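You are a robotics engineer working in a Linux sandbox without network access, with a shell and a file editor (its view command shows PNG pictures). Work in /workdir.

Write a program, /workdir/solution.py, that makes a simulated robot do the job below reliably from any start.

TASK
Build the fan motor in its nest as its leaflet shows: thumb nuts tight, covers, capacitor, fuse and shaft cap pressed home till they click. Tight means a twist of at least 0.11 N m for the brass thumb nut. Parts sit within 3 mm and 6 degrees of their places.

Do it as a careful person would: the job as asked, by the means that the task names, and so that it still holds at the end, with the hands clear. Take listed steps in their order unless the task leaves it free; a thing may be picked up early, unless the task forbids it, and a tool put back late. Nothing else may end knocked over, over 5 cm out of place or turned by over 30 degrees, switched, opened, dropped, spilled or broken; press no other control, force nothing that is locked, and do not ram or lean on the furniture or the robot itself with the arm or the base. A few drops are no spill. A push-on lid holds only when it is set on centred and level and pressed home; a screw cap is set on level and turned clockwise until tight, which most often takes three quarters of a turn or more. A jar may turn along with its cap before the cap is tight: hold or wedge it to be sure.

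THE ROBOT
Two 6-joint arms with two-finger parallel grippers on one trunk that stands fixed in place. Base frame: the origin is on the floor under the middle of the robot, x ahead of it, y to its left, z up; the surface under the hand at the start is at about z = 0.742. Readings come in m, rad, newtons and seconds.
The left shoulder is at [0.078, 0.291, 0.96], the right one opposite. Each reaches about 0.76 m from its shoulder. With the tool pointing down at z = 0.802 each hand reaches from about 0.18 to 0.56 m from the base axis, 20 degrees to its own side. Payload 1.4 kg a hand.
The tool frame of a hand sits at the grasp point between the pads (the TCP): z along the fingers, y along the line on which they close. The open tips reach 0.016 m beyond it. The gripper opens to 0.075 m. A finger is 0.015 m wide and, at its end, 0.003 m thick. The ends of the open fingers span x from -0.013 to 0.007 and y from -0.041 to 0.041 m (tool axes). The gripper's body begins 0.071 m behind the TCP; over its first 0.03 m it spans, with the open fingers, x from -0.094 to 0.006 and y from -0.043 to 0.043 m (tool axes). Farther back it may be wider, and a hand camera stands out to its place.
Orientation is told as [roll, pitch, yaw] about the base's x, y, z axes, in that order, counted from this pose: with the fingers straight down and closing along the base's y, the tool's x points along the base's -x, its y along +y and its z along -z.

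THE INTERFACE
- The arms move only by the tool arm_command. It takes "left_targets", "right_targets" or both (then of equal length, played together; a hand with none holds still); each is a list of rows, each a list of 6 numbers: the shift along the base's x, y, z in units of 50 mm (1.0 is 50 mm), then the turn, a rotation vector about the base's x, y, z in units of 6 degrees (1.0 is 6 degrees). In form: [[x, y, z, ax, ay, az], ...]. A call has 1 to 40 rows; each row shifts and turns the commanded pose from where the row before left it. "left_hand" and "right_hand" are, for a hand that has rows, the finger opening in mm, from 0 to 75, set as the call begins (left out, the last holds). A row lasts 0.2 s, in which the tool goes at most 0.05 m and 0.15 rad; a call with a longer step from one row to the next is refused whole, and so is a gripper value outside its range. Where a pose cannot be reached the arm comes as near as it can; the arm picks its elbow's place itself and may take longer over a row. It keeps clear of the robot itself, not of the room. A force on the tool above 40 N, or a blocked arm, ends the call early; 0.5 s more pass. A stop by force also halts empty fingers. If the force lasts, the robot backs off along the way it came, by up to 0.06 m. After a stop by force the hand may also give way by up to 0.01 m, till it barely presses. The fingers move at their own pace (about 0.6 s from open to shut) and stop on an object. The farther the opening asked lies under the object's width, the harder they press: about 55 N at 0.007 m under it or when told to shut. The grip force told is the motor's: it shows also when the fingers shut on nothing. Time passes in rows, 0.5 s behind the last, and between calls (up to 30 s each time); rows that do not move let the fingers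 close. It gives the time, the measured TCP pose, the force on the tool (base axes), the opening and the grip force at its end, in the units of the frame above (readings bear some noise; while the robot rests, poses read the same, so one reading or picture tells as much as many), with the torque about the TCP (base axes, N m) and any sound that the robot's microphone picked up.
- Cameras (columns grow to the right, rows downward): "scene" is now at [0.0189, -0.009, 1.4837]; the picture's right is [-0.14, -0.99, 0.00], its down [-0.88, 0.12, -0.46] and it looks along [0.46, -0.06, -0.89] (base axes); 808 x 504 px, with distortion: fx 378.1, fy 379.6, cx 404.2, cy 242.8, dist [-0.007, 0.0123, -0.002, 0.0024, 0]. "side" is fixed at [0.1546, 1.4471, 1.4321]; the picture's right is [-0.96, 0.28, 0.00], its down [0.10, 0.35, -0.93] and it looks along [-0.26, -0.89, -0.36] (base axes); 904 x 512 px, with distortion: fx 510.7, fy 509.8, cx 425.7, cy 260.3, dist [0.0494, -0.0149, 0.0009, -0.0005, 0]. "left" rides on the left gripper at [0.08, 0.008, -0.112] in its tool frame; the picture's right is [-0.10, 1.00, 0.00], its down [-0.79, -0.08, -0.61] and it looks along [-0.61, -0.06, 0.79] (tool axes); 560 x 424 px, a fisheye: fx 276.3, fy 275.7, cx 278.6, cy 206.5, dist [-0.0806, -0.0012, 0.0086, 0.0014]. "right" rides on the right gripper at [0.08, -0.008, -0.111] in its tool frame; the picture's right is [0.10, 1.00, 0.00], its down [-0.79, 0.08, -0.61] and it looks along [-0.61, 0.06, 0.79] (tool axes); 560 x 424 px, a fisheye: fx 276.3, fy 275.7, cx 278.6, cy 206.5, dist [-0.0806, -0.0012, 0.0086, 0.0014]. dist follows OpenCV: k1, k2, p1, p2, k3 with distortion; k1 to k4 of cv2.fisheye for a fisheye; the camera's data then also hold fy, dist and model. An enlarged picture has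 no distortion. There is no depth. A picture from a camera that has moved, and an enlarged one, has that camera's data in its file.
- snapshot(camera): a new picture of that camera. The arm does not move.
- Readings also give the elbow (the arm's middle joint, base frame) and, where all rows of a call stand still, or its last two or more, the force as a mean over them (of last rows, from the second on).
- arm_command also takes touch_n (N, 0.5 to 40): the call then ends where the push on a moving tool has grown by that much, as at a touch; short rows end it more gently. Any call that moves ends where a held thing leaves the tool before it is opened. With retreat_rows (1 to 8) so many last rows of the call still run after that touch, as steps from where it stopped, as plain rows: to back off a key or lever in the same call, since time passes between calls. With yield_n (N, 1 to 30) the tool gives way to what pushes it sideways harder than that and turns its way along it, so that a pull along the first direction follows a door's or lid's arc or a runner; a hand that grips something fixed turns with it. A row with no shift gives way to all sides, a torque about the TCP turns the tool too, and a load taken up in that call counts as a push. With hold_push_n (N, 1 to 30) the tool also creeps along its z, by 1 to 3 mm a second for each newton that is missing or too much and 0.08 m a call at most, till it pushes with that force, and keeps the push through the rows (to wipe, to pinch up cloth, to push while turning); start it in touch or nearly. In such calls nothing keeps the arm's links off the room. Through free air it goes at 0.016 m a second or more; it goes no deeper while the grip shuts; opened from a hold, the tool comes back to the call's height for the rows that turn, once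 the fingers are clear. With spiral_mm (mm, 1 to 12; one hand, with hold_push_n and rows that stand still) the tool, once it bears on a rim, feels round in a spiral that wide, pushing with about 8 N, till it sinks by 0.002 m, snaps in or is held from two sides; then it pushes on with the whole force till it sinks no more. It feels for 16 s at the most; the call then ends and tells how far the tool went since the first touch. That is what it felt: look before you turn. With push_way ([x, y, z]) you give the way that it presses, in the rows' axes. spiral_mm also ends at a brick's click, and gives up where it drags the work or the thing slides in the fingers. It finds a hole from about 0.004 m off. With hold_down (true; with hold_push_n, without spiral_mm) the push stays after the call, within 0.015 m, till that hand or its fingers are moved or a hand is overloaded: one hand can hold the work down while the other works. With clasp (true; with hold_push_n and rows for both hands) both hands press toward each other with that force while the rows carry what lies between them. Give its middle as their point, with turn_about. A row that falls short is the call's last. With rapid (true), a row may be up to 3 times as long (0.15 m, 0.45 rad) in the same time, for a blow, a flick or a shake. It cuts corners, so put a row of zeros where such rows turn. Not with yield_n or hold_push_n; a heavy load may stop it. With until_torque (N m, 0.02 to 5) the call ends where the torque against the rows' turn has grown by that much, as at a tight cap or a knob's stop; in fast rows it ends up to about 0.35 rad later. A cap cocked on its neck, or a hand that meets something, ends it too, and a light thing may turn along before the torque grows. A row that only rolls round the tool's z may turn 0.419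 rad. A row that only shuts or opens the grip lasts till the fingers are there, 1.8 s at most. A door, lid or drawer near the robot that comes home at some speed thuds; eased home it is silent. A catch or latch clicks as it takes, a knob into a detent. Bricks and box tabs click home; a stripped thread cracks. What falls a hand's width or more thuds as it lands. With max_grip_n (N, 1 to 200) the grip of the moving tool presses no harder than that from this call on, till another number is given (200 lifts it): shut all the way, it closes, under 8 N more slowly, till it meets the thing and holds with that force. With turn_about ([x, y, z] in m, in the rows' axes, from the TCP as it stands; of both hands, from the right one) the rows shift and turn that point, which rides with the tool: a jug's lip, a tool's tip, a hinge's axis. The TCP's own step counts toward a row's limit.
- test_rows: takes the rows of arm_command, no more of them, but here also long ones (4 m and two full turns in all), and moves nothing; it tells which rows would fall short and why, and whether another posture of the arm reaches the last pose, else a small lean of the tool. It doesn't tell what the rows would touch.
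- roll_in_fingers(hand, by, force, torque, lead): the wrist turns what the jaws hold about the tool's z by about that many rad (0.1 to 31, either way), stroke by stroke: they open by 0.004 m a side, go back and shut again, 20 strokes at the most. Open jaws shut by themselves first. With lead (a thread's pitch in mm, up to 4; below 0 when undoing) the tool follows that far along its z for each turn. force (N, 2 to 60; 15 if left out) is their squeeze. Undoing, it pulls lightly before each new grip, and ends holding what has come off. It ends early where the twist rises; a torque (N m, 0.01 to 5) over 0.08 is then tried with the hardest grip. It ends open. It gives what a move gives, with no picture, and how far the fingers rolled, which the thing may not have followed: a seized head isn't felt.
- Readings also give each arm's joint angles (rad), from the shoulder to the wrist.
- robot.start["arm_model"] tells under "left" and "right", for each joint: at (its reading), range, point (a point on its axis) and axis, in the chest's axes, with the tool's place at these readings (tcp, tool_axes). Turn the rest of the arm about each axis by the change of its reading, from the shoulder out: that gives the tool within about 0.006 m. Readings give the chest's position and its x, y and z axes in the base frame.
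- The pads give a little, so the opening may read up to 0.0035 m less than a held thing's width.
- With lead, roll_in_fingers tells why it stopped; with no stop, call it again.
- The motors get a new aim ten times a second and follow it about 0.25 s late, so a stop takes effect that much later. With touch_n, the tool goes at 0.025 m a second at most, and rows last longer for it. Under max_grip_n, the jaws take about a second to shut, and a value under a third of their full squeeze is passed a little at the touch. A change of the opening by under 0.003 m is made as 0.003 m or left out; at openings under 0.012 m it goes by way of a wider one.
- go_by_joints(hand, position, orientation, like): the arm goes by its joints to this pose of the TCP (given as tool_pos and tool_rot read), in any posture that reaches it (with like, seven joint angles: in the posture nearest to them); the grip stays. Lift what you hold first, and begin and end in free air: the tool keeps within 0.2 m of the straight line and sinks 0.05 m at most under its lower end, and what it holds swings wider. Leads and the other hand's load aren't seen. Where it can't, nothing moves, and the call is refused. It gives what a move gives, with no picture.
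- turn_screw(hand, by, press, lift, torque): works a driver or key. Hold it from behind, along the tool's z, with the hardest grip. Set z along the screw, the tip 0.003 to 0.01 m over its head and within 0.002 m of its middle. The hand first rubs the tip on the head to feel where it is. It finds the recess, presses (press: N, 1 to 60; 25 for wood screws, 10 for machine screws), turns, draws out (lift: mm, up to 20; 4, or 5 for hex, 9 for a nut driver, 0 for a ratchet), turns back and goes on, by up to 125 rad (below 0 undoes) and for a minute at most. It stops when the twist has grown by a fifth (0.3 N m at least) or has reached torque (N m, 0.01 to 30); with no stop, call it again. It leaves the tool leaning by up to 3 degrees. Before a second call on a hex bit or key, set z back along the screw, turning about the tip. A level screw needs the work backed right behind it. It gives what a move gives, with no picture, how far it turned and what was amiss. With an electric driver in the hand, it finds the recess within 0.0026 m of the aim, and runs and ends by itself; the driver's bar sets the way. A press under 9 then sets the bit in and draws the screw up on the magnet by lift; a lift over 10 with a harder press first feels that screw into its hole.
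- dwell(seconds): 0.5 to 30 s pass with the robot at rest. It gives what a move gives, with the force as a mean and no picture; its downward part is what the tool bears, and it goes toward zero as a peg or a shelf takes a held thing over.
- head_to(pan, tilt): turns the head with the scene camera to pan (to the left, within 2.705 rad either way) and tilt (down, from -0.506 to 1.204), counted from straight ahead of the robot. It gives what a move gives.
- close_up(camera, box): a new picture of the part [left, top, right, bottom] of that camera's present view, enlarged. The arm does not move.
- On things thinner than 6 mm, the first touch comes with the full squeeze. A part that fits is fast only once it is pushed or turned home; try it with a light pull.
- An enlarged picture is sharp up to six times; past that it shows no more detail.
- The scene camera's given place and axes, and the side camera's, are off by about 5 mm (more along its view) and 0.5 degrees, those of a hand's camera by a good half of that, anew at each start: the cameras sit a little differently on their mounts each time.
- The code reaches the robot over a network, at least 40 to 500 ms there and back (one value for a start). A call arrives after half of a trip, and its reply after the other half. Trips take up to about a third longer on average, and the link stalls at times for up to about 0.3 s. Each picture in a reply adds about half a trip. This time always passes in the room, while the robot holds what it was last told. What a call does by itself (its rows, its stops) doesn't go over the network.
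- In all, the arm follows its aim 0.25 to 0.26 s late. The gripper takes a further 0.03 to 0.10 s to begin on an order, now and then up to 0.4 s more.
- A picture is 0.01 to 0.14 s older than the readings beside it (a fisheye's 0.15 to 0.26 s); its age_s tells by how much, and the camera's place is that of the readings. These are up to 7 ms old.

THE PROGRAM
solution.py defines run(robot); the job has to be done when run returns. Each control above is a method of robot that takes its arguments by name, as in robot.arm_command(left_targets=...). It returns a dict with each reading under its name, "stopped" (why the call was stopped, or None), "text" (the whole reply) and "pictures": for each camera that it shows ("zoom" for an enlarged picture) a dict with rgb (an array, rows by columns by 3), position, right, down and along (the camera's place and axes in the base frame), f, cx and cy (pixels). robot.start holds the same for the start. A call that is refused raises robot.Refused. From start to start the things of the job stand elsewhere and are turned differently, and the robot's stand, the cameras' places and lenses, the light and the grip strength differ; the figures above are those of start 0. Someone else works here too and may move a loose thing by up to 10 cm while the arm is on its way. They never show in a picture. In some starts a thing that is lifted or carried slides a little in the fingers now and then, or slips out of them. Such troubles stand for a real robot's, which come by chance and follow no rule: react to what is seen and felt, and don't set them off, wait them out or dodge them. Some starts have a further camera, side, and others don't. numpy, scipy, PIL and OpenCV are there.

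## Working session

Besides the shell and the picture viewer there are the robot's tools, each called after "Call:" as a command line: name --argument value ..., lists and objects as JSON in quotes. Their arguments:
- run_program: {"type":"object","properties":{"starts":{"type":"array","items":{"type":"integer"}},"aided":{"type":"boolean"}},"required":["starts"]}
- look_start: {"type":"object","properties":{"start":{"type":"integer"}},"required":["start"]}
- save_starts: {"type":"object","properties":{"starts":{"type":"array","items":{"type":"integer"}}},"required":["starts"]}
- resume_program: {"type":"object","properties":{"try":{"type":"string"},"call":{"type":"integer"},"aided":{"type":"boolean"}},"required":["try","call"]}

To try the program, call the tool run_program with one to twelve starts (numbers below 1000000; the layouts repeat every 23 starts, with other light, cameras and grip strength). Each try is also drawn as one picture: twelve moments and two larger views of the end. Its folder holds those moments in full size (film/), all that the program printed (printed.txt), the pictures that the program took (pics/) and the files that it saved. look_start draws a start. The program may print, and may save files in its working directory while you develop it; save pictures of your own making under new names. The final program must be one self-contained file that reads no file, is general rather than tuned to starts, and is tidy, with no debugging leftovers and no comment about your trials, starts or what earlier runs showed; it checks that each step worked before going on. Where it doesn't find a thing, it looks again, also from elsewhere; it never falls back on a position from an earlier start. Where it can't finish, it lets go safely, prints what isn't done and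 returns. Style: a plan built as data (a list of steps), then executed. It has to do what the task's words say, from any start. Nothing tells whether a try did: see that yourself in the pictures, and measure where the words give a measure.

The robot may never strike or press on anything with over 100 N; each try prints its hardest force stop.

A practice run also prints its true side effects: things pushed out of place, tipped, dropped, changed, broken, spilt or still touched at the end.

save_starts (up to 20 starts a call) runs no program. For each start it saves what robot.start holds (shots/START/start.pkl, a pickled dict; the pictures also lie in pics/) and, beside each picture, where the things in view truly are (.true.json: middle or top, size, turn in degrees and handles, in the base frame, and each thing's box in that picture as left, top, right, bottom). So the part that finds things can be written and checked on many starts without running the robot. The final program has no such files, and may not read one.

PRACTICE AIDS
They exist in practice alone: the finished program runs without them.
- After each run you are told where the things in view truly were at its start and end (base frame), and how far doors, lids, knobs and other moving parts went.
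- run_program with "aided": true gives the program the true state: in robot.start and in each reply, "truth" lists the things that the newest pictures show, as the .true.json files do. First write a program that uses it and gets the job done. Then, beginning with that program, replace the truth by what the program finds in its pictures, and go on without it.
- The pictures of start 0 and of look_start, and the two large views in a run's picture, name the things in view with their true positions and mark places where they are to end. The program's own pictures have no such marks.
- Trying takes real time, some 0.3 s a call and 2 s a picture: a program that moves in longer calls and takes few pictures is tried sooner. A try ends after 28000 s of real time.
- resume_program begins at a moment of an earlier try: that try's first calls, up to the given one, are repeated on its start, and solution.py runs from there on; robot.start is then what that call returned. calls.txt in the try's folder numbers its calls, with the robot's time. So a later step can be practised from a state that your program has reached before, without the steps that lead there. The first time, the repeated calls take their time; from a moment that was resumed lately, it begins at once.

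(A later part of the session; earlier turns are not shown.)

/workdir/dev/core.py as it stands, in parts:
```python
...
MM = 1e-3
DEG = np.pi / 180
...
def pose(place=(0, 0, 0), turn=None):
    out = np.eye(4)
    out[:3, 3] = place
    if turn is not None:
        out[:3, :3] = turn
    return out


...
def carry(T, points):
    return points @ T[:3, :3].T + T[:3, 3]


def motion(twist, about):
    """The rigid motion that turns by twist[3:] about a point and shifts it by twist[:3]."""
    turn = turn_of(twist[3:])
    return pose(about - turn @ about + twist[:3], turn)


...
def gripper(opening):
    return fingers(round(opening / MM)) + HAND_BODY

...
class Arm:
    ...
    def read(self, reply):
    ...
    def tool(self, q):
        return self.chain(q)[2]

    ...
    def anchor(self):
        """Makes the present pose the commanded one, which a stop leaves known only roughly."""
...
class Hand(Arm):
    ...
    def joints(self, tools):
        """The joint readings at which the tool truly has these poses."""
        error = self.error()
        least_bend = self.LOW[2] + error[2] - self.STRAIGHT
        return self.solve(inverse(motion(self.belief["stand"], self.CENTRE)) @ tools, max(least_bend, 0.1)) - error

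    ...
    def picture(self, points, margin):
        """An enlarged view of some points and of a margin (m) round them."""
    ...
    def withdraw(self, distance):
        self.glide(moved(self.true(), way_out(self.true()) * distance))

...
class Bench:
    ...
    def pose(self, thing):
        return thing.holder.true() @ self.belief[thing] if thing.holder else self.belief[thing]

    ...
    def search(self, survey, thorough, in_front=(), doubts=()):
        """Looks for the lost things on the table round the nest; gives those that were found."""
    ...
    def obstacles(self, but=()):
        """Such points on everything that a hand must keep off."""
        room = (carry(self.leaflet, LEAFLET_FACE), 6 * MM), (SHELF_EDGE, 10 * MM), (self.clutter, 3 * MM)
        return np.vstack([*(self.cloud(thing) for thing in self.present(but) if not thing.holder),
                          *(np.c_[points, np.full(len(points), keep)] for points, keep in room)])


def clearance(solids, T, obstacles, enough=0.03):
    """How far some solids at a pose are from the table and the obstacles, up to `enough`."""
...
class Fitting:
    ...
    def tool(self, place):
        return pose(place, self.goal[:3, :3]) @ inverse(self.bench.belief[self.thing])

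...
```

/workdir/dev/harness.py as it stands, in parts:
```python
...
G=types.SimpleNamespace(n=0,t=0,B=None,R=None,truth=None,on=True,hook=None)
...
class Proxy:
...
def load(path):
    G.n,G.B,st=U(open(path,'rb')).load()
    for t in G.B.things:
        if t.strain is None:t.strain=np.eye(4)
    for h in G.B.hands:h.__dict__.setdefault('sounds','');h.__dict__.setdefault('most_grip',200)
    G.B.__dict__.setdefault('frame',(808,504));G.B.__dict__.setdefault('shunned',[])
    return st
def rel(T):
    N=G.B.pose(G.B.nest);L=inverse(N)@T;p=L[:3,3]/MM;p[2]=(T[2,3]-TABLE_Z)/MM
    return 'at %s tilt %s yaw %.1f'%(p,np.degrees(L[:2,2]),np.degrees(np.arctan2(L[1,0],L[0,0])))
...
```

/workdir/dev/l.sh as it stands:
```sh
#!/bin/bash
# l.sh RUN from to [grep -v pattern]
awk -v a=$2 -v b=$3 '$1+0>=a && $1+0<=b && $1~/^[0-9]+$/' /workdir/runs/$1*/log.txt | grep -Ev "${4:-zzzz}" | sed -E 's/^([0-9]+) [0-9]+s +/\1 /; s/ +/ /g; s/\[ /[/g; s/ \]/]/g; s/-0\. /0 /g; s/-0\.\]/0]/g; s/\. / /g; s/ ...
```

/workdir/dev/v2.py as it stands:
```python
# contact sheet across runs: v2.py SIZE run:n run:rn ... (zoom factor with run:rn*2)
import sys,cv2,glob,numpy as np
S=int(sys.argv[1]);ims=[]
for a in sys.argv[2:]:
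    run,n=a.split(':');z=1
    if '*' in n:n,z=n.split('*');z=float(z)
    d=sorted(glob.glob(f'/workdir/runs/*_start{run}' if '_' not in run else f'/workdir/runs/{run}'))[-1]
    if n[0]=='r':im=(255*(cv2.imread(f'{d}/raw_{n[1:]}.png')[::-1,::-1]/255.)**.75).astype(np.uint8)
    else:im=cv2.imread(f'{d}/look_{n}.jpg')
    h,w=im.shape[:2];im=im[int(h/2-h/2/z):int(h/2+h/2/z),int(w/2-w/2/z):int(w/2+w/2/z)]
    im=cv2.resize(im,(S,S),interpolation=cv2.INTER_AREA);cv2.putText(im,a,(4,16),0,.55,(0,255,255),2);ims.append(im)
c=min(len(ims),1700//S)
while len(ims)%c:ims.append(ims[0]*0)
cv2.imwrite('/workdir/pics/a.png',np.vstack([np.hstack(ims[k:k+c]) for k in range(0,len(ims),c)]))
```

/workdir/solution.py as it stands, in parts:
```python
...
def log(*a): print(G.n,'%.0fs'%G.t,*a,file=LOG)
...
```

View /workdir/pics/a.png

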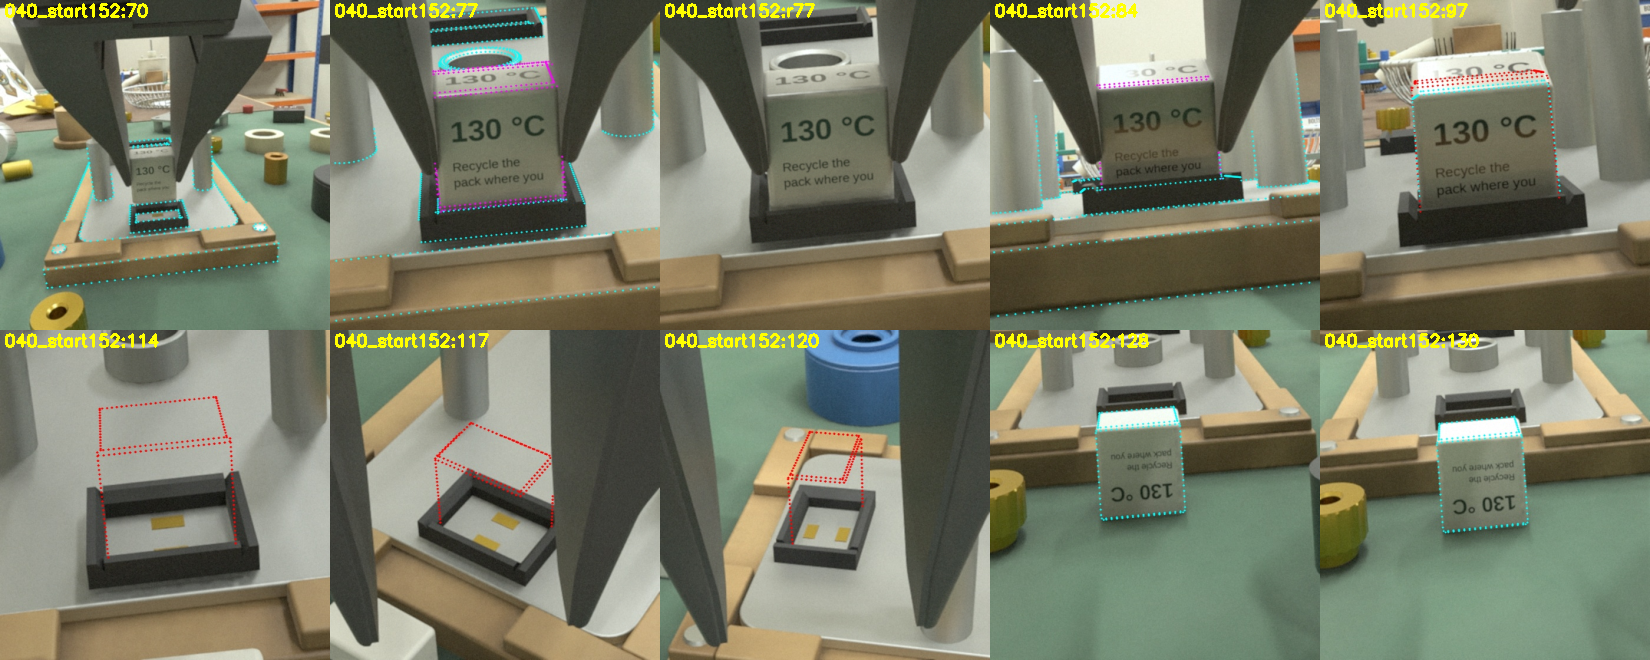

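```bash
cd /workdir; bash dev/l.sh 040_start157 24 39 "see nest|park" | cut -c1-125; bash dev/l.sh 040_start157 176 204 "see nest|home_in|park" | cut -c1-125; python dev/v2.py 330 040_start157:26 040_start157:r28 040_start157:186 040_start157:197 040_start157:200 2>&1 | tail -1; ls runs/040_start157/look_{2?,18?,19?,20?}.jpg | sed 's/.*look_//' | tr '\n' ' '
```

```text
24 offsets right [-46.4 8.6 8.7 54.7 37.3 -96.5] trim [-1.6 -4.4 1.8 -0.7 0.6 0.9]
24 ==== STEP 3 set the fuse in
24 PLAN fuse None
24 PLAN fuse None
24 PLAN fuse left pitch 54>54 final True cost 3.4 open 36 goal at [-182.3 -120 7] tilt [57 6.3] yaw -6.0
27 l travel.settle 43 tcp [695.4 170.4 834.1] F [-1.1 0.7 0] w35.9 g0 
28 see fuse ok sup 0.76 n162 d [3.4 -3.5 2.7] [0.7 0.2 1.9] at [113.1 119 7] tilt [56.7 8.3] yaw 168.6
28 marks 0.3>3.0 
29 l approach.settle 17 tcp [700.6 164.6 844.6] F [-3.9 0.7 -0.6] w35.9 g0 
30 see fuse ok sup 0.76 n155 d [0 -1.1 -0.2] [0.1 0.2 -0.3] at [113.5 119 7] tilt [56.7 8.1] yaw 171.8
30 marks 3.0>6.0 
31 l approach.settle 16 tcp [701.3 164.4 841.8] F [0.1 -0.7 0.2] w35.9 g0 
32 see fuse ok sup 0.78 n155 d [0 0.1 0.5] [0.1 0.1 -0.1] at [113.5 119.1 7] tilt [56.7 8] yaw 173.6
32 marks 6.0>6.0 
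33 l take.glide 21 tcp [720.5 148 774.6] F [-2.3 -1 1.3] w35.9 g0 
34 l home_in.nudge 2 tcp [724.3 148.4 773.5] F [1.2 0 0.1] w35.9 g0 
35 l home_in.nudge 2 tcp [722.6 147.5 772.6] F [0.9 -0.1 0] w35.9 g0 
36 l take.glide 5 tcp [723.7 149.9 765.1] F [-2.9 1.1 1.4] w35.9 g0 
37 l home_in.nudge 2 tcp [726.6 147.4 764.6] F [-1.4 0.9 2.1] w35.9 g0 
38 l home_in.nudge 2 tcp [726.9 147.8 764.8] F [-7.1 3.1 4.7] w35.9 g0 
39 l withdraw.glide 10 tcp [726 148 797.6] F [0.2 0 -0.8] w35.9 g0 
39 PRINT Trouble: the fingers do not get down to the fuse
176 r travel.settle 43 at [66.3 0 26.9] tilt [8 0.1] yaw -0.1 F [1.5 0.6 -0.6] w17.0 g56 
178 see capacitor ok sup 0.66 n177 d [0.9 1.3 -0.2] [0 -0.5 0.3] at [65.7 2.3 27.7] tilt [7.9 -0.2] yaw 0.4
182 r enter.glide 4 at [66.1 2.5 17.4] tilt [8 -0.4] yaw 0.3 F [-2 0.2 2.3] w17.0 g55 
183 r enter.rub 15 at [66.6 2.7 18.2] tilt [8 -0.3] yaw -0.0 F [1.8 0.7 1.8] w17.0 g55 
185 see capacitor ok sup 0.72 n199 d [-0.5 -0.5 -0.1] [-0.3 -0.7 0] at [67.3 2.4 19.5] tilt [7.3 -0.7] yaw -0.1
186 r enter.rub 15 at [65.4 1.1 18.8] tilt [7.8 -0.4] yaw 0.1 F [-0.9 -0.9 1.4] w17.0 g55 
188 see capacitor ok sup 0.71 n199 d [-0.3 -0.4 0.1] [-0.1 -0.1 0] at [66.7 0.8 19.6] tilt [7.6 -0.5] yaw -0.0
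189 r enter.rub 15 at [64.7 -2.5 16.3] tilt [8 0.6] yaw -0.1 F [-1.6 -2 0.9] w17.0 g55 
191 see capacitor ok sup 0.69 n214 d [1.2 1.3 -0.1] [0.2 0.1 -0.1] at [65.4 -1.6 17.1] tilt [8.2 0.5] yaw -0.2
192 r do.let_go 2 tcp [596.8 88.3 794.2] F [-1.4 -1 -0.4] w17.0 g55 
193 r let_go.grip 2 tcp [597 88.2 794] F [-1.3 -0.9 0.2] w24.0 g0 
194 r withdraw.glide 8 tcp [598.6 89 820.1] F [0.8 0.1 -0.5] w24.0 g0 
195 r inspect.settle 16 tcp [600 89.4 823.2] F [1.3 0.7 0.1] w24.0 g0 
197 see capacitor NO sup 0.27 n181 d [2.7 -4.1 1.3] [4.9 4.3 -1.2] at [66 0 13] tilt [0 0] yaw 0.0
197 see capacitor NO sup 0.38 n270 d [0.1 4.1 6.2] [-5.5 -6.6 3.6] at [66 0 13] tilt [0 0] yaw 0.0
198 r travel.settle 30 tcp [480.2 59 822.2] F [-1.5 0.1 -0.5] w24.0 g0 
200 see capacitor NO sup 0.41 n155 d [-1 0.7 -0.3] [-9.9 -5.9 0.1] at [66 0 13] tilt [0 0] yaw 0.0
200 see capacitor NO sup 0.45 n168 d [-2.7 -0.7 -0.2] [-11.4 -4.3 -2.8] at [66 0 13] tilt [0 0] yaw 0.0
201 r travel.settle 27 tcp [573.8 -5 797.6] F [1 0.7 0.4] w24.0 g0 
203 see capacitor NO sup 0.23 n211 d [-1.5 0.3 1.9] [-1.7 0 -0.8] at [66 0 13] tilt [0 0] yaw 0.0
203 see capacitor NO sup 0.36 n250 d [-3 -6.3 6.8] [4 -5 1.4] at [66 0 13] tilt [0 0] yaw 0.0
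203 PRINT Trouble: the capacitor is not in its seat
AttributeError: 'NoneType' object has no attribute 'shape'
184.jpg 185.jpg 187.jpg 188.jpg 190.jpg 191.jpg 196.jpg 197.jpg 199.jpg 20.jpg 200.jpg 202.jpg 203.jpg 22.jpg 24.jpg 28.jpg 
```

```bash
cd /workdir && python dev/v2.py 400 040_start157:28 040_start157:32 040_start157:191 040_start157:197 040_start157:200 040_start157:203 040_start158:267 040_start151:275 2>&1 | tail -1; bash dev/l.sh 040_start158 143 195 "see nest|home_in|park|inspect.settle|thumb.(grip|glide|settle)" | cut -c1-125
```

```text
143 r travel.settle 25 at [65.6 -1.2 27.1] tilt [8 0.3] yaw 179.9 F [1.9 -0.2 -1.1] w17.1 g50 
145 see capacitor ok sup 0.74 n208 d [0.3 0.4 -0.4] [0.8 -1.1 -0.2] at [65.7 -3.4 25.3] tilt [7.8 -0.6] yaw 179.8
149 r enter.glide 4 at [66.5 1.5 19.3] tilt [7.7 -0.3] yaw -179.9 F [-3.3 -0.6 0.2] w17.1 g51 
150 r enter.rub 15 at [65.6 -1.1 16.3] tilt [8.3 0.1] yaw -180.0 F [0 0.3 -0.3] w17.1 g50 
152 see capacitor ok sup 0.71 n215 d [0.2 0.3 -0.2] [0 -0.1 -0.1] at [65.4 -1.2 16.8] tilt [8.2 0.1] yaw -180.0
153 r do.let_go 2 tcp [550.8 -13.1 790.8] F [1.8 1.2 -0.7] w17.1 g51 
154 r let_go.grip 2 tcp [550.3 -12.7 790.5] F [1 0.7 0.5] w24.1 g0 
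155 r withdraw.glide 8 tcp [550.7 -12.6 816.4] F [-3 -1.2 -1.2] w24.1 g0 
158 see capacitor ok sup 0.51 n272 d [-1.1 -1.1 5.6] [1.5 2.9 1.7] at [65.1 -1 17.9] tilt [3.1 1.1] yaw -178.4
158 ==== STEP 6 press the capacitor home
162 r thumb.rub 20 tcp [548.9 -11.6 805] F [0.3 0.8 1.1] w0.0 g39 
163 r press.push 3 tcp [548.9 -12.2 804.2] F [0.2 -0.7 5.6] w0.0 g39 
164 r press.push 3 tcp [547.8 -12 802.6] F [0.6 0.8 6.2] w0.0 g39 
165 r press.push 3 tcp [547.3 -12.7 800.7] F [0.4 -0.2 10.2] w0.0 g38 
166 r press.push 3 tcp [545.8 -12.8 799] F [0.2 -0.1 15.2] w0.0 g39 
167 r press.push 3 tcp [545.4 -13.5 797.7] F [-1.1 -0.3 18.5] w0.0 g38 
168 r press.push 3 tcp [543.3 -14 794.7] F [0.2 0 21.8] w0.0 g38 
169 r press.push 3 tcp [542.5 -13.9 792.2] F [1.8 1.1 25.6] w0.0 g38 
170 r press.push 4 tcp [549.1 -11.1 805.1] F [0.1 -1.2 4.4] w0.0 g38 
175 see capacitor ok sup 0.57 n256 d [-1.3 -0.8 5.3] [3.4 -2 1.3] at [65.4 -0.1 17.9] tilt [1.1 -3.8] yaw -178.7
179 r thumb.rub 19 tcp [550.3 -9.5 805.6] F [2.1 0.9 2.4] w0.0 g40 
180 r press.push 3 tcp [550.3 -10.3 804.8] F [2.3 1 5.1] w0.0 g39 
181 r press.push 3 tcp [549.9 -10.4 803.3] F [2.7 0.9 9.8] w0.0 g40 
182 r press.push 3 tcp [548.3 -10.3 801] F [-2.3 0 12.1] w0.0 g39 
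183 r press.push 3 tcp [548.2 -11.5 799.8] F [0.6 0.5 16.3] w0.0 g39 
184 r press.push 3 tcp [546.8 -11.9 797.9] F [0 0.5 20.2] w0.0 g39 
185 r press.push 3 tcp [545.1 -12.4 795.3] F [1.8 1.5 22.9] w0.0 g40 
186 r press.push 3 tcp [543.5 -12.1 791.4] F [1.4 0.9 26] w0.0 g40 
187 r press.push 3 tcp [542.3 -13.3 787.1] F [0.1 1 28.3] w0.0 g39 
188 r press.push 4 tcp [550.4 -9.5 805.5] F [-3 -1.2 -0.8] w0.0 g39 
193 see capacitor ok sup 0.57 n256 d [-0.7 -0.4 5.8] [-0.4 1.8 1.8] at [65.4 -0.6 18.2] tilt [1 1.6] yaw -178.3
```

View /workdir/pics/a.png

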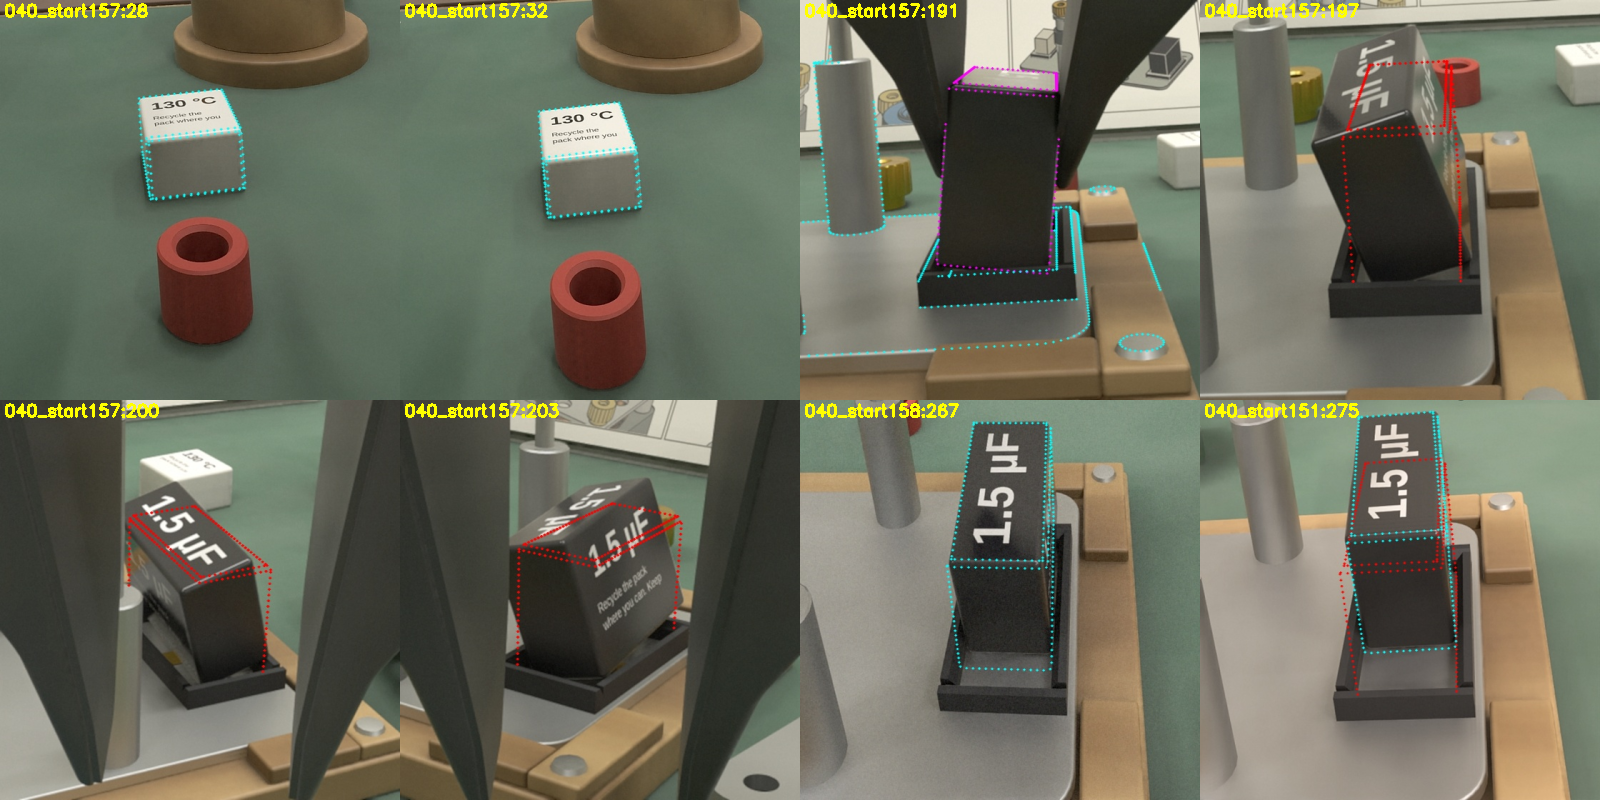

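```bash
cd /workdir; python - <<'E'
import glob,re
for d in sorted(glob.glob('runs/03[68]_*')+glob.glob('runs/040_*')):
    L=[re.sub(r' +',' ',l.strip()).replace('[ ','[') for l in open(d+'/log.txt')]
    step=None;last=None;i=0
    for i,l in enumerate(L):
        if '==== STEP' in l:step=int(l.split()[4])
        if step in(5,6) and 'see capacitor ok' in l:last=l
        if step in(5,6) and 'do.let_go' in l and last:
            m=re.search(r'at (\[.*?\]) tilt (\[.*?\])',last)
            tl=float(m[2][1:-1].split()[0])
            if abs(tl)<2.5:continue
            after=[];res=''
            for x in L[i:]:
                if 'STEP 7' in x:break
                if 'see capacitor' in x and not after and ' ok ' in x: after=[re.search(r'sup \S+',x)[0]+re.search(r' at .* yaw',x)[0][3:-4]]
                if 'thumb.rub' in x:res+='T'
                if 'snap' in x:res+='!'
                if 'Trouble' in x:res+='X';break
            print(d[-3:],l.split()[0],m[1],m[2],'->',after,res)
E
```

```text
t69 158 [66.5 -0.1 14.9] [-8.6 0.5] -> ['sup 0.92 [65.9 -0.1 13.9] tilt [-0.4 0. ]'] 
t71 150 [65.2 -0.5 16.1] [8.4 0.1] -> [] X
t82 156 [65.2 -0.2 17.9] [8.7 -0.2] -> ['sup 0.76 [66.7 0.2 14.1] tilt [0.1 -0.5]'] T!
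122 194 [65.6 -0.5 15.8] [8.3 -0.1] -> ['sup 0.68 [66.3 -0.2 14.9] tilt [-0.4 0.3]'] T!
123 268 [66.2 -0.6 15.4] [-4.6 -0.1] -> ['sup 0.77 [66.1 -0.3 13.1] tilt [-0.9 0. ]'] 
125 157 [65.7 -1. 17.2] [7.6 0.4] -> ['sup 0.50 [65.5 -0.1 15. ] tilt [2.5 0.1]'] T!
127 143 [65.3 -1. 16. ] [7.9 0.3] -> ['sup 0.62 [65.6 0. 15.1] tilt [0.6 1.8]'] T!
132 152 [66. -0.8 18.3] [7.9 0.5] -> ['sup 0.55 [65.3 0.2 14.9] tilt [1.6 -0.1]'] T!
134 164 [65.7 -0.9 15.5] [8. 0.4] -> ['sup 0.62 [66.1 -0.3 14.4] tilt [0.3 0.4]'] T!
140 317 [65.5 -0.8 16.3] [8.2 -0.2] -> ['sup 0.51 [65.6 -3.6 17.3] tilt [2.9 1.4]'] T!
150 156 [65.5 -0.6 15.5] [7.8 -0.4] -> ['sup 0.69 [65.7 -0.4 14.5] tilt [0.1 0.3]'] T!
151 159 [65.4 -1.1 15.7] [8. 0.2] -> ['sup 0.56 [65.9 -2. 18. ] tilt [1.7 0. ]'] TTTTTTX
151 321 [65.5 -0.6 15.8] [8. 0.4] -> ['sup 0.67 [65.7 0.2 14.6] tilt [0.6 0.3]'] T!
154 152 [65.4 -0.7 16.4] [8. 0.2] -> ['sup 0.54 [65.4 0.1 14.6] tilt [2.6 0. ]'] T!
155 147 [65.5 -1.2 16.3] [8.1 0.3] -> ['sup 0.51 [65.1 -1. 14.3] tilt [1.3 1.7]'] T!
157 192 [65.4 -1.6 17.1] [8.2 0.5] -> [] X
158 153 [65.4 -1.2 16.8] [8.2 0.1] -> ['sup 0.51 [65.1 -1. 17.9] tilt [3.1 1.1]'] TTTTTTX
158 372 [65.5 -1.3 16.8] [8.2 0.2] -> ['sup 0.53 [65.2 0.3 14.9] tilt [2.8 -0.5]'] T!
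160 205 [65.4 -1.1 16.3] [8.2 0.5] -> ['sup 0.58 [65.4 0.3 14.6] tilt [0.8 1.7]'] T!
```

```bash
cd /workdir && bash dev/l.sh 040_start151 155 165 "see nest" | cut -c1-130; grep -E "^ *(159|160|161|162)\b" runs/040_start151/calls.txt | cut -c1-900; ls runs/040_start151/pics | sed -n '95,105p' | tr '\n' ' '
```

```text
155 r enter.glide 5 at [67.1 2.1 20.9] tilt [7.9 -0.5] yaw -179.9 F [-0.6 0.5 0.6] w17.1 g52 
156 r enter.rub 15 at [66.1 -0.7 15.2] tilt [7.8 0.1] yaw -179.7 F [2.6 1.5 1.4] w17.1 g52 
158 see capacitor ok sup 0.69 n233 d [0.2 0.4 0] [0.2 0.1 -0.1] at [65.4 -1.1 15.7] tilt [8 0.2] yaw -179.8
159 r do.let_go 2 tcp [555.8 58.8 791.1] F [-2.2 -1.2 -1] w17.1 g52 
160 r let_go.grip 2 tcp [555.5 59.2 788.9] F [3.3 1 -0.1] w24.1 g0 
161 r withdraw.glide 8 tcp [558.8 60.7 823.3] F [-0.2 0.1 0.3] w24.1 g0 
162 r inspect.settle 16 tcp [558.5 61.2 825.5] F [2.5 1.5 0] w24.1 g0 
164 see capacitor ok sup 0.56 n270 d [-2.2 -3 6.1] [1.1 1.2 1.7] at [65.9 -2 18] tilt [1.7 0] yaw -178.3
164 ==== STEP 6 press the capacitor home
165 r thumb.settle 17 tcp [557.1 60.7 823.3] F [1.2 0 0.3] w24.1 g0 
159 440.4 s arm_command
160 441.6 s arm_command
161 444.1 s arm_command
162 448.1 s arm_command
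1116_zoom.json 1116_zoom.png 1118_zoom.json 1118_zoom.png 1119_zoom.json 1119_zoom.png 1121_zoom.json 1121_zoom.png 1122_zoom.json 1122_zoom.png 1133_zoom.json 
```

```bash
cd /workdir && ls runs/040_start151/state_f05*; cat > solution.py <<'E'
import sys,glob;sys.path.insert(0,'/workdir/dev')
from harness import *
def run(robot):
    G.R=Proxy(robot);thing,plan=load(sorted(glob.glob('/workdir/runs/040_start151/state_f05_1*'))[-1]);B=G.B;h=plan.hand;G.n=0;h.read(robot.start)
    pts=carry(B.pose(B.nest),np.array([[66,0,28.]])*MM)
    def pic(k):cv2.imwrite(f'p{k}.png',h.picture(pts,.03).rgb[::-1,::-1,::-1])
    pic(0);h.anchor();h.burden=None;thing.holder=None;pic(1)
    for k in range(3):h.withdraw(.008);pic(2+k)
E
```

```text
runs/040_start151/state_f05_137.pkl
```

Call:
resume_program --try "040_start151" --call 160

```text
start 151: the program ran to its end; ended at 449 s after 9 calls; force stops 0; side effects: none; picture: runs/042_start151/film.png
truly, at the start (base frame, m): stator middle [0.359, 0.226, 0.763], turned -45.0 degrees; rotor middle [0.576, 0.197, 0.809], turned 113.0 degrees; front motor shield middle [0.599, -0.045, 0.756], turned -57.0 degrees; bronze bush middle [0.438, -0.053, 0.752], turned -101.0 degrees; felt ring middle [0.285, 0.112, 0.75], turned -122.0 degrees; red spacer middle [0.401, -0.093, 0.748], turned -78.0 degrees; bronze bush middle [0.224, 0.102, 0.752], turned 164.0 degrees; felt ring middle [0.445, 0.304, 0.75], turned 105.0 degrees; red spacer middle [0.34, 0.088, 0.748], turned 123.0 degrees; brass thumb nut middle [0.618, 0.134, 0.749], turned 15.0 degrees; brass thumb nut middle [0.719, -0.075, 0.749], turned -6.0 degrees; brass thumb nut middle [0.477, 0.258, 0.749], turned 24.0 degrees; brass thumb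 nut middle [0.554, -0.224, 0.749], turned -68.0 degrees; black bearing cover middle [0.593, -0.177, 0.754], turned 104.0 degrees; blue bearing cover middle [0.399, 0.058, 0.754], turned 74.0 degrees; black capacitor middle [0.514, -0.117, 0.751], turned -130.0 degrees
truly, at the end (base frame, m): stator middle [0.359, 0.226, 0.763], turned -45.0 degrees; rotor middle [0.576, 0.197, 0.809], turned 113.0 degrees; front motor shield middle [0.599, -0.045, 0.756], turned -57.0 degrees; bronze bush middle [0.438, -0.053, 0.752], turned -101.0 degrees; felt ring middle [0.285, 0.112, 0.75], turned -122.0 degrees; red spacer middle [0.401, -0.093, 0.748], turned -78.0 degrees; bronze bush middle [0.224, 0.102, 0.752], turned 164.0 degrees; felt ring middle [0.445, 0.304, 0.75], turned 105.0 degrees; red spacer middle [0.34, 0.088, 0.748], turned 123.0 degrees; brass thumb nut middle [0.618, 0.134, 0.749], turned 15.0 degrees; brass thumb nut middle [0.719, -0.075, 0.749], turned -6.0 degrees; brass thumb nut middle [0.477, 0.258, 0.749], turned 24.0 degrees; brass thumb nut middle [0.554, -0.224, 0.749], turned -68.0 degrees; black bearing cover middle [0.593, -0.177, 0.754], turned 104.0 degrees; blue bearing cover middle [0.399, 0.058, 0.754], turned 74.0 degrees; black capacitor middle [0.559, 0.063, 0.772], turned -45.0 degrees
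```

```bash
cd /workdir && cat runs/042_start151/log.txt | cut -c1-120; python -c "
import cv2,numpy as np
I=[cv2.resize(cv2.imread(f'runs/042_start151/p{k}.png'),(400,400)) for k in (0,2,3,4)]
cv2.imwrite('pics/a.png',(255*(np.hstack(I)[...,::1]/255.)**.6).astype(np.uint8)[...,::-1])"
```

```text
4 445s   r withdraw.glide 3 tcp [556.7  60.9 800.8] F [-1.1 -0.7 -1.7] w24.1 g0 
6 447s   r withdraw.glide 3 tcp [554.9  60.5 806.4] F [-0.5 -0.3 -0.7] w24.1 g0 
8 449s   r withdraw.glide 3 tcp [555.2  60.5 818.1] F [-1.1 -0.2  0.6] w24.1 g0 
```

View /workdir/pics/a.png

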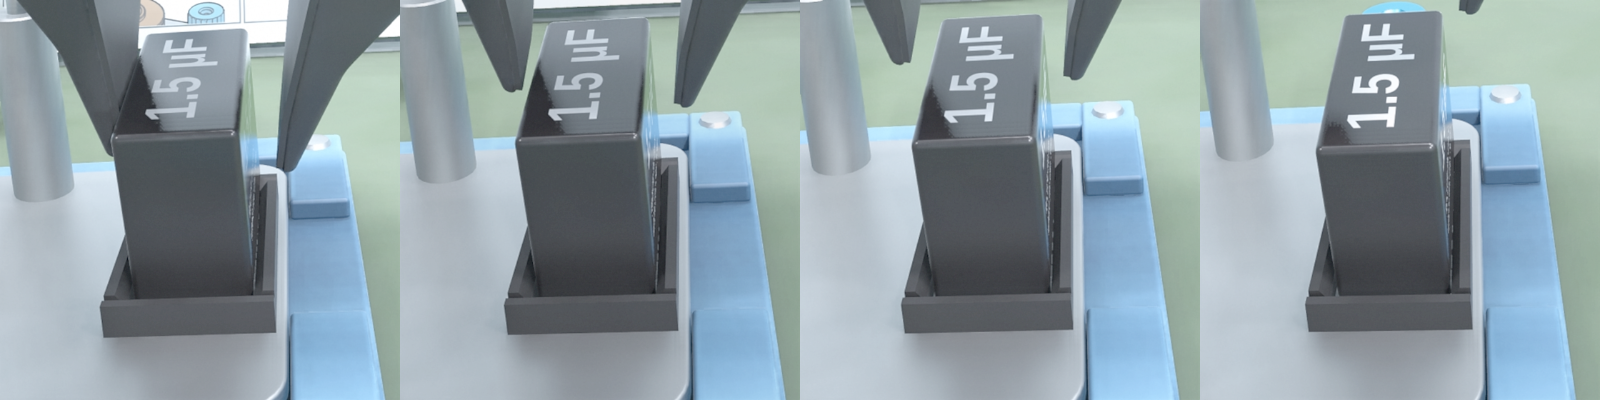

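```bash
cd /workdir/dev && cat st1.py; cat > /tmp/t1.py <<'E'
import sys,glob,os;sys.path.insert(0,'/workdir/dev');os.chdir('/tmp')
from harness import *
for f in sorted(glob.glob('/workdir/runs/040_*/state_f05_*'))+glob.glob('/workdir/runs/040_start152/state_f13_*'):
    thing,plan=load(f);B=G.B;ob=B.obstacles();N=B.pose(B.nest)
    out=[]
    for tl in (0,2,4):
        T=motion(np.r_[0,0,0,N[:3,1]*tl*DEG],plan.goal[:3,3])@plan.tool
        out.append([round(clearance(gripper(w)[:2],T,ob,.02)/MM,1) for w in (plan.width,plan.opening,plan.opening+.006)])
    print(f[-30:],rel(plan.goal),'pitch %.0f'%(np.arctan2(-plan.tool[2,0],-plan.tool[2,2])/DEG),out,'elbow %.2f'%plan.hand.joints(plan.tool)[2])
E
python /tmp/t1.py | sed 's/np.float64//g'
```

```text
# geometry of the nut strokes at a state: python st1.py RUN STEP
import sys,glob,os,types
os.chdir('/tmp');sys.path.insert(0,'/workdir/dev')
from harness import *
import harness
G.R=None
def ld(run,k):
    f=sorted(glob.glob(f'/workdir/runs/{run}/state_s{k:02d}_*.pkl'))[-1];load(f);return G.B
if __name__=='__main__':
  for run,k in(('038_start123',24),('038_start132',22),('038_start127',22),('038_start127',20)):
    B=ld(run,k);nut=B.last_built('nut');N=B.pose(B.nest);seat=carry(N,np.array(PLAN[k].seat)*MM)
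    h,start,sweep=widest_stroke(B,nut,seat)
    print(run,'nest',N[:3,3]*1e3,'yaw %.0f'%(heading(N[:3,0])/DEG),'seat',seat*1e3,h.side,'sweep %.0f'%(sweep/DEG),'start',start[:3,3]*1e3)
    ob={t.name+str(i):B.cloud(t) for i,t in enumerate(B.placed) if t is not nut}
    for a in np.linspace(0,sweep,6):
        T=motion(np.r_[0,0,0,-UP*a],seat)@start;out=[]
        for w in(.017,.026):
            g={n:clearance(gripper(w),T,c[(np.linalg.norm((c[:,:3]-seat)[:,:2],axis=1)>4*MM)],.02) for n,c in ob.items()};g=sorted(g.items(),key=lambda x:x[1])[:2];out.append(' '.join('%s %.1f'%(n,v*1e3) for n,v in g))
        print('  %3.0f'%(a/DEG),T[:3,3]*1e3,np.round(h.joints(T),2).tolist(),' | '.join(out))
040_start140/state_f05_306.pkl at [66.   0.  14.3] tilt [8. 0.] yaw 180.0 pitch 22 [[(5.0), (3.9), (0.9)], [(4.6), (4.6), (3.7)], [(4.2), (4.2), (4.2)]] elbow -0.73
040_start143/state_f05_117.pkl at [66.  0. 13.] tilt [-0.  0.] yaw 0.0 pitch 8 [[(6.2), (6.2), (6.2)], [(6.5), (6.5), (6.5)], [(6.9), (6.9), (6.2)]] elbow 0.43
040_start146/state_f05_125.pkl at [66.  0. 13.] tilt [-0.  0.] yaw 180.0 pitch 61 [[(4.7), (4.5), (4.0)], [(1.3), (1.0), (0.6)], [(-1.8), (-2.5), (-2.5)]] elbow -0.44
040_start150/state_f05_130.pkl at [66.   0.  14.3] tilt [8. 0.] yaw -180.0 pitch 32 [[(4.3), (3.4), (0.5)], [(3.9), (3.9), (3.0)], [(3.6), (3.6), (3.6)]] elbow -0.71
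040_start151/state_f05_137.pkl at [66.   0.  14.3] tilt [8. 0.] yaw 180.0 pitch 36 [[(5.9), (4.7), (1.9)], [(5.6), (5.6), (4.5)], [(5.3), (5.3), (5.3)]] elbow -0.90
040_start152/state_f05_169.pkl at [66.  0. 13.] tilt [-0.  0.] yaw 180.0 pitch 58 [[(5.2), (5.0), (5.0)], [(5.2), (5.0), (5.0)], [(5.3), (5.1), (5.1)]] elbow -0.95
040_start154/state_f05_138.pkl at [66.  -0.  14.3] tilt [8. 0.] yaw -180.0 pitch 20 [[(7.2), (4.2), (2.0)], [(6.9), (6.9), (4.2)], [(6.5), (6.5), (6.5)]] elbow -0.78
040_start155/state_f05_136.pkl at [66.   0.  14.3] tilt [ 8. -0.] yaw 0.0 pitch 24 [[(5.4), (3.4), (0.7)], [(5.0), (5.0), (3.3)], [(4.6), (4.6), (4.6)]] elbow -0.64
040_start157/state_f05_174.pkl at [66.  -0.  14.3] tilt [ 8. -0.] yaw 0.0 pitch 48 [[(5.4), (3.2), (0.2)], [(5.1), (5.1), (3.1)], [(4.8), (4.8), (4.8)]] elbow -0.64
040_start158/state_f05_142.pkl at [66.   0.  14.3] tilt [8. 0.] yaw 180.0 pitch 30 [[(5.9), (3.2), (0.2)], [(5.5), (5.5), (2.9)], [(5.2), (5.2), (5.2)]] elbow -0.58
040_start159/state_f05_210.pkl at [66.  0. 13.] tilt [0. 0.] yaw 0.0 pitch 12 [[(4.9), (4.9), (4.9)], [(5.2), (5.2), (5.2)], [(5.5), (5.5), (5.5)]] elbow -0.99
040_start160/state_f05_191.pkl at [66.   0.  14.3] tilt [8. 0.] yaw -0.0 pitch 32 [[(5.8), (3.6), (0.8)], [(5.5), (5.5), (3.5)], [(5.3), (5.3), (5.3)]] elbow -0.52
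040_start152/state_f13_316.pkl at [-0.   0.  35.5] tilt [0. 0.] yaw 60.0 pitch 24 [[(3.1), (3.1), (2.6)], [(3.0), (3.0), (0.2)], [(2.8), (0.7), (-2.1)]] elbow -0.69
```

```bash
cd /workdir && cat runs/040_start151/pics/*158_zoom.json 2>/dev/null | head -c 600; ls runs/040_start151 | grep -v -E "^(look|raw|v|state|over|survey)_"; sed -n '1,3p;158,162p' runs/040_start151/calls.txt; ls -la runs/040_start151/film | head -20
```

```text
calls.txt
core_used.py
film
film.png
log.txt
mem.txt
nudge.txt
pics
printed.txt
solution.py
1 3.1 s arm_command
2 6.2 s arm_command
3 6.5 s close_up
158 438.9 s close_up
159 440.4 s arm_command
160 441.6 s arm_command
161 444.1 s arm_command
162 448.1 s arm_command
total 3468
drwxr-xr-x 2 agent agent   4096 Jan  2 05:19 .
drwxr-xr-x 4 agent agent  28672 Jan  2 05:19 ..
-rw-r--r-- 1 agent agent 301012 Jan  1  1970 00_0s.png
-rw-r--r-- 1 agent agent 291112 Jan  1  1970 01_70s.png
-rw-r--r-- 1 agent agent 293143 Jan  1  1970 02_171s.png
-rw-r--r-- 1 agent agent 290343 Jan  1  1970 03_276s.png
-rw-r--r-- 1 agent agent 292375 Jan  1  1970 04_438s.png
-rw-r--r-- 1 agent agent 288311 Jan  1  1970 05_835s.png
-rw-r--r-- 1 agent agent 291219 Jan  1  1970 06_1033s.png
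-rw-r--r-- 1 agent agent 288371 Jan  1  1970 07_1418s.png
-rw-r--r-- 1 agent agent 282843 Jan  1  1970 08_1756s.png
-rw-r--r-- 1 agent agent 286346 Jan  1  1970 09_2161s.png
-rw-r--r-- 1 agent agent 280709 Jan  1  1970 10_2958s.png
-rw-r--r-- 1 agent agent 302618 Jan  1  1970 11_3179s.png
```

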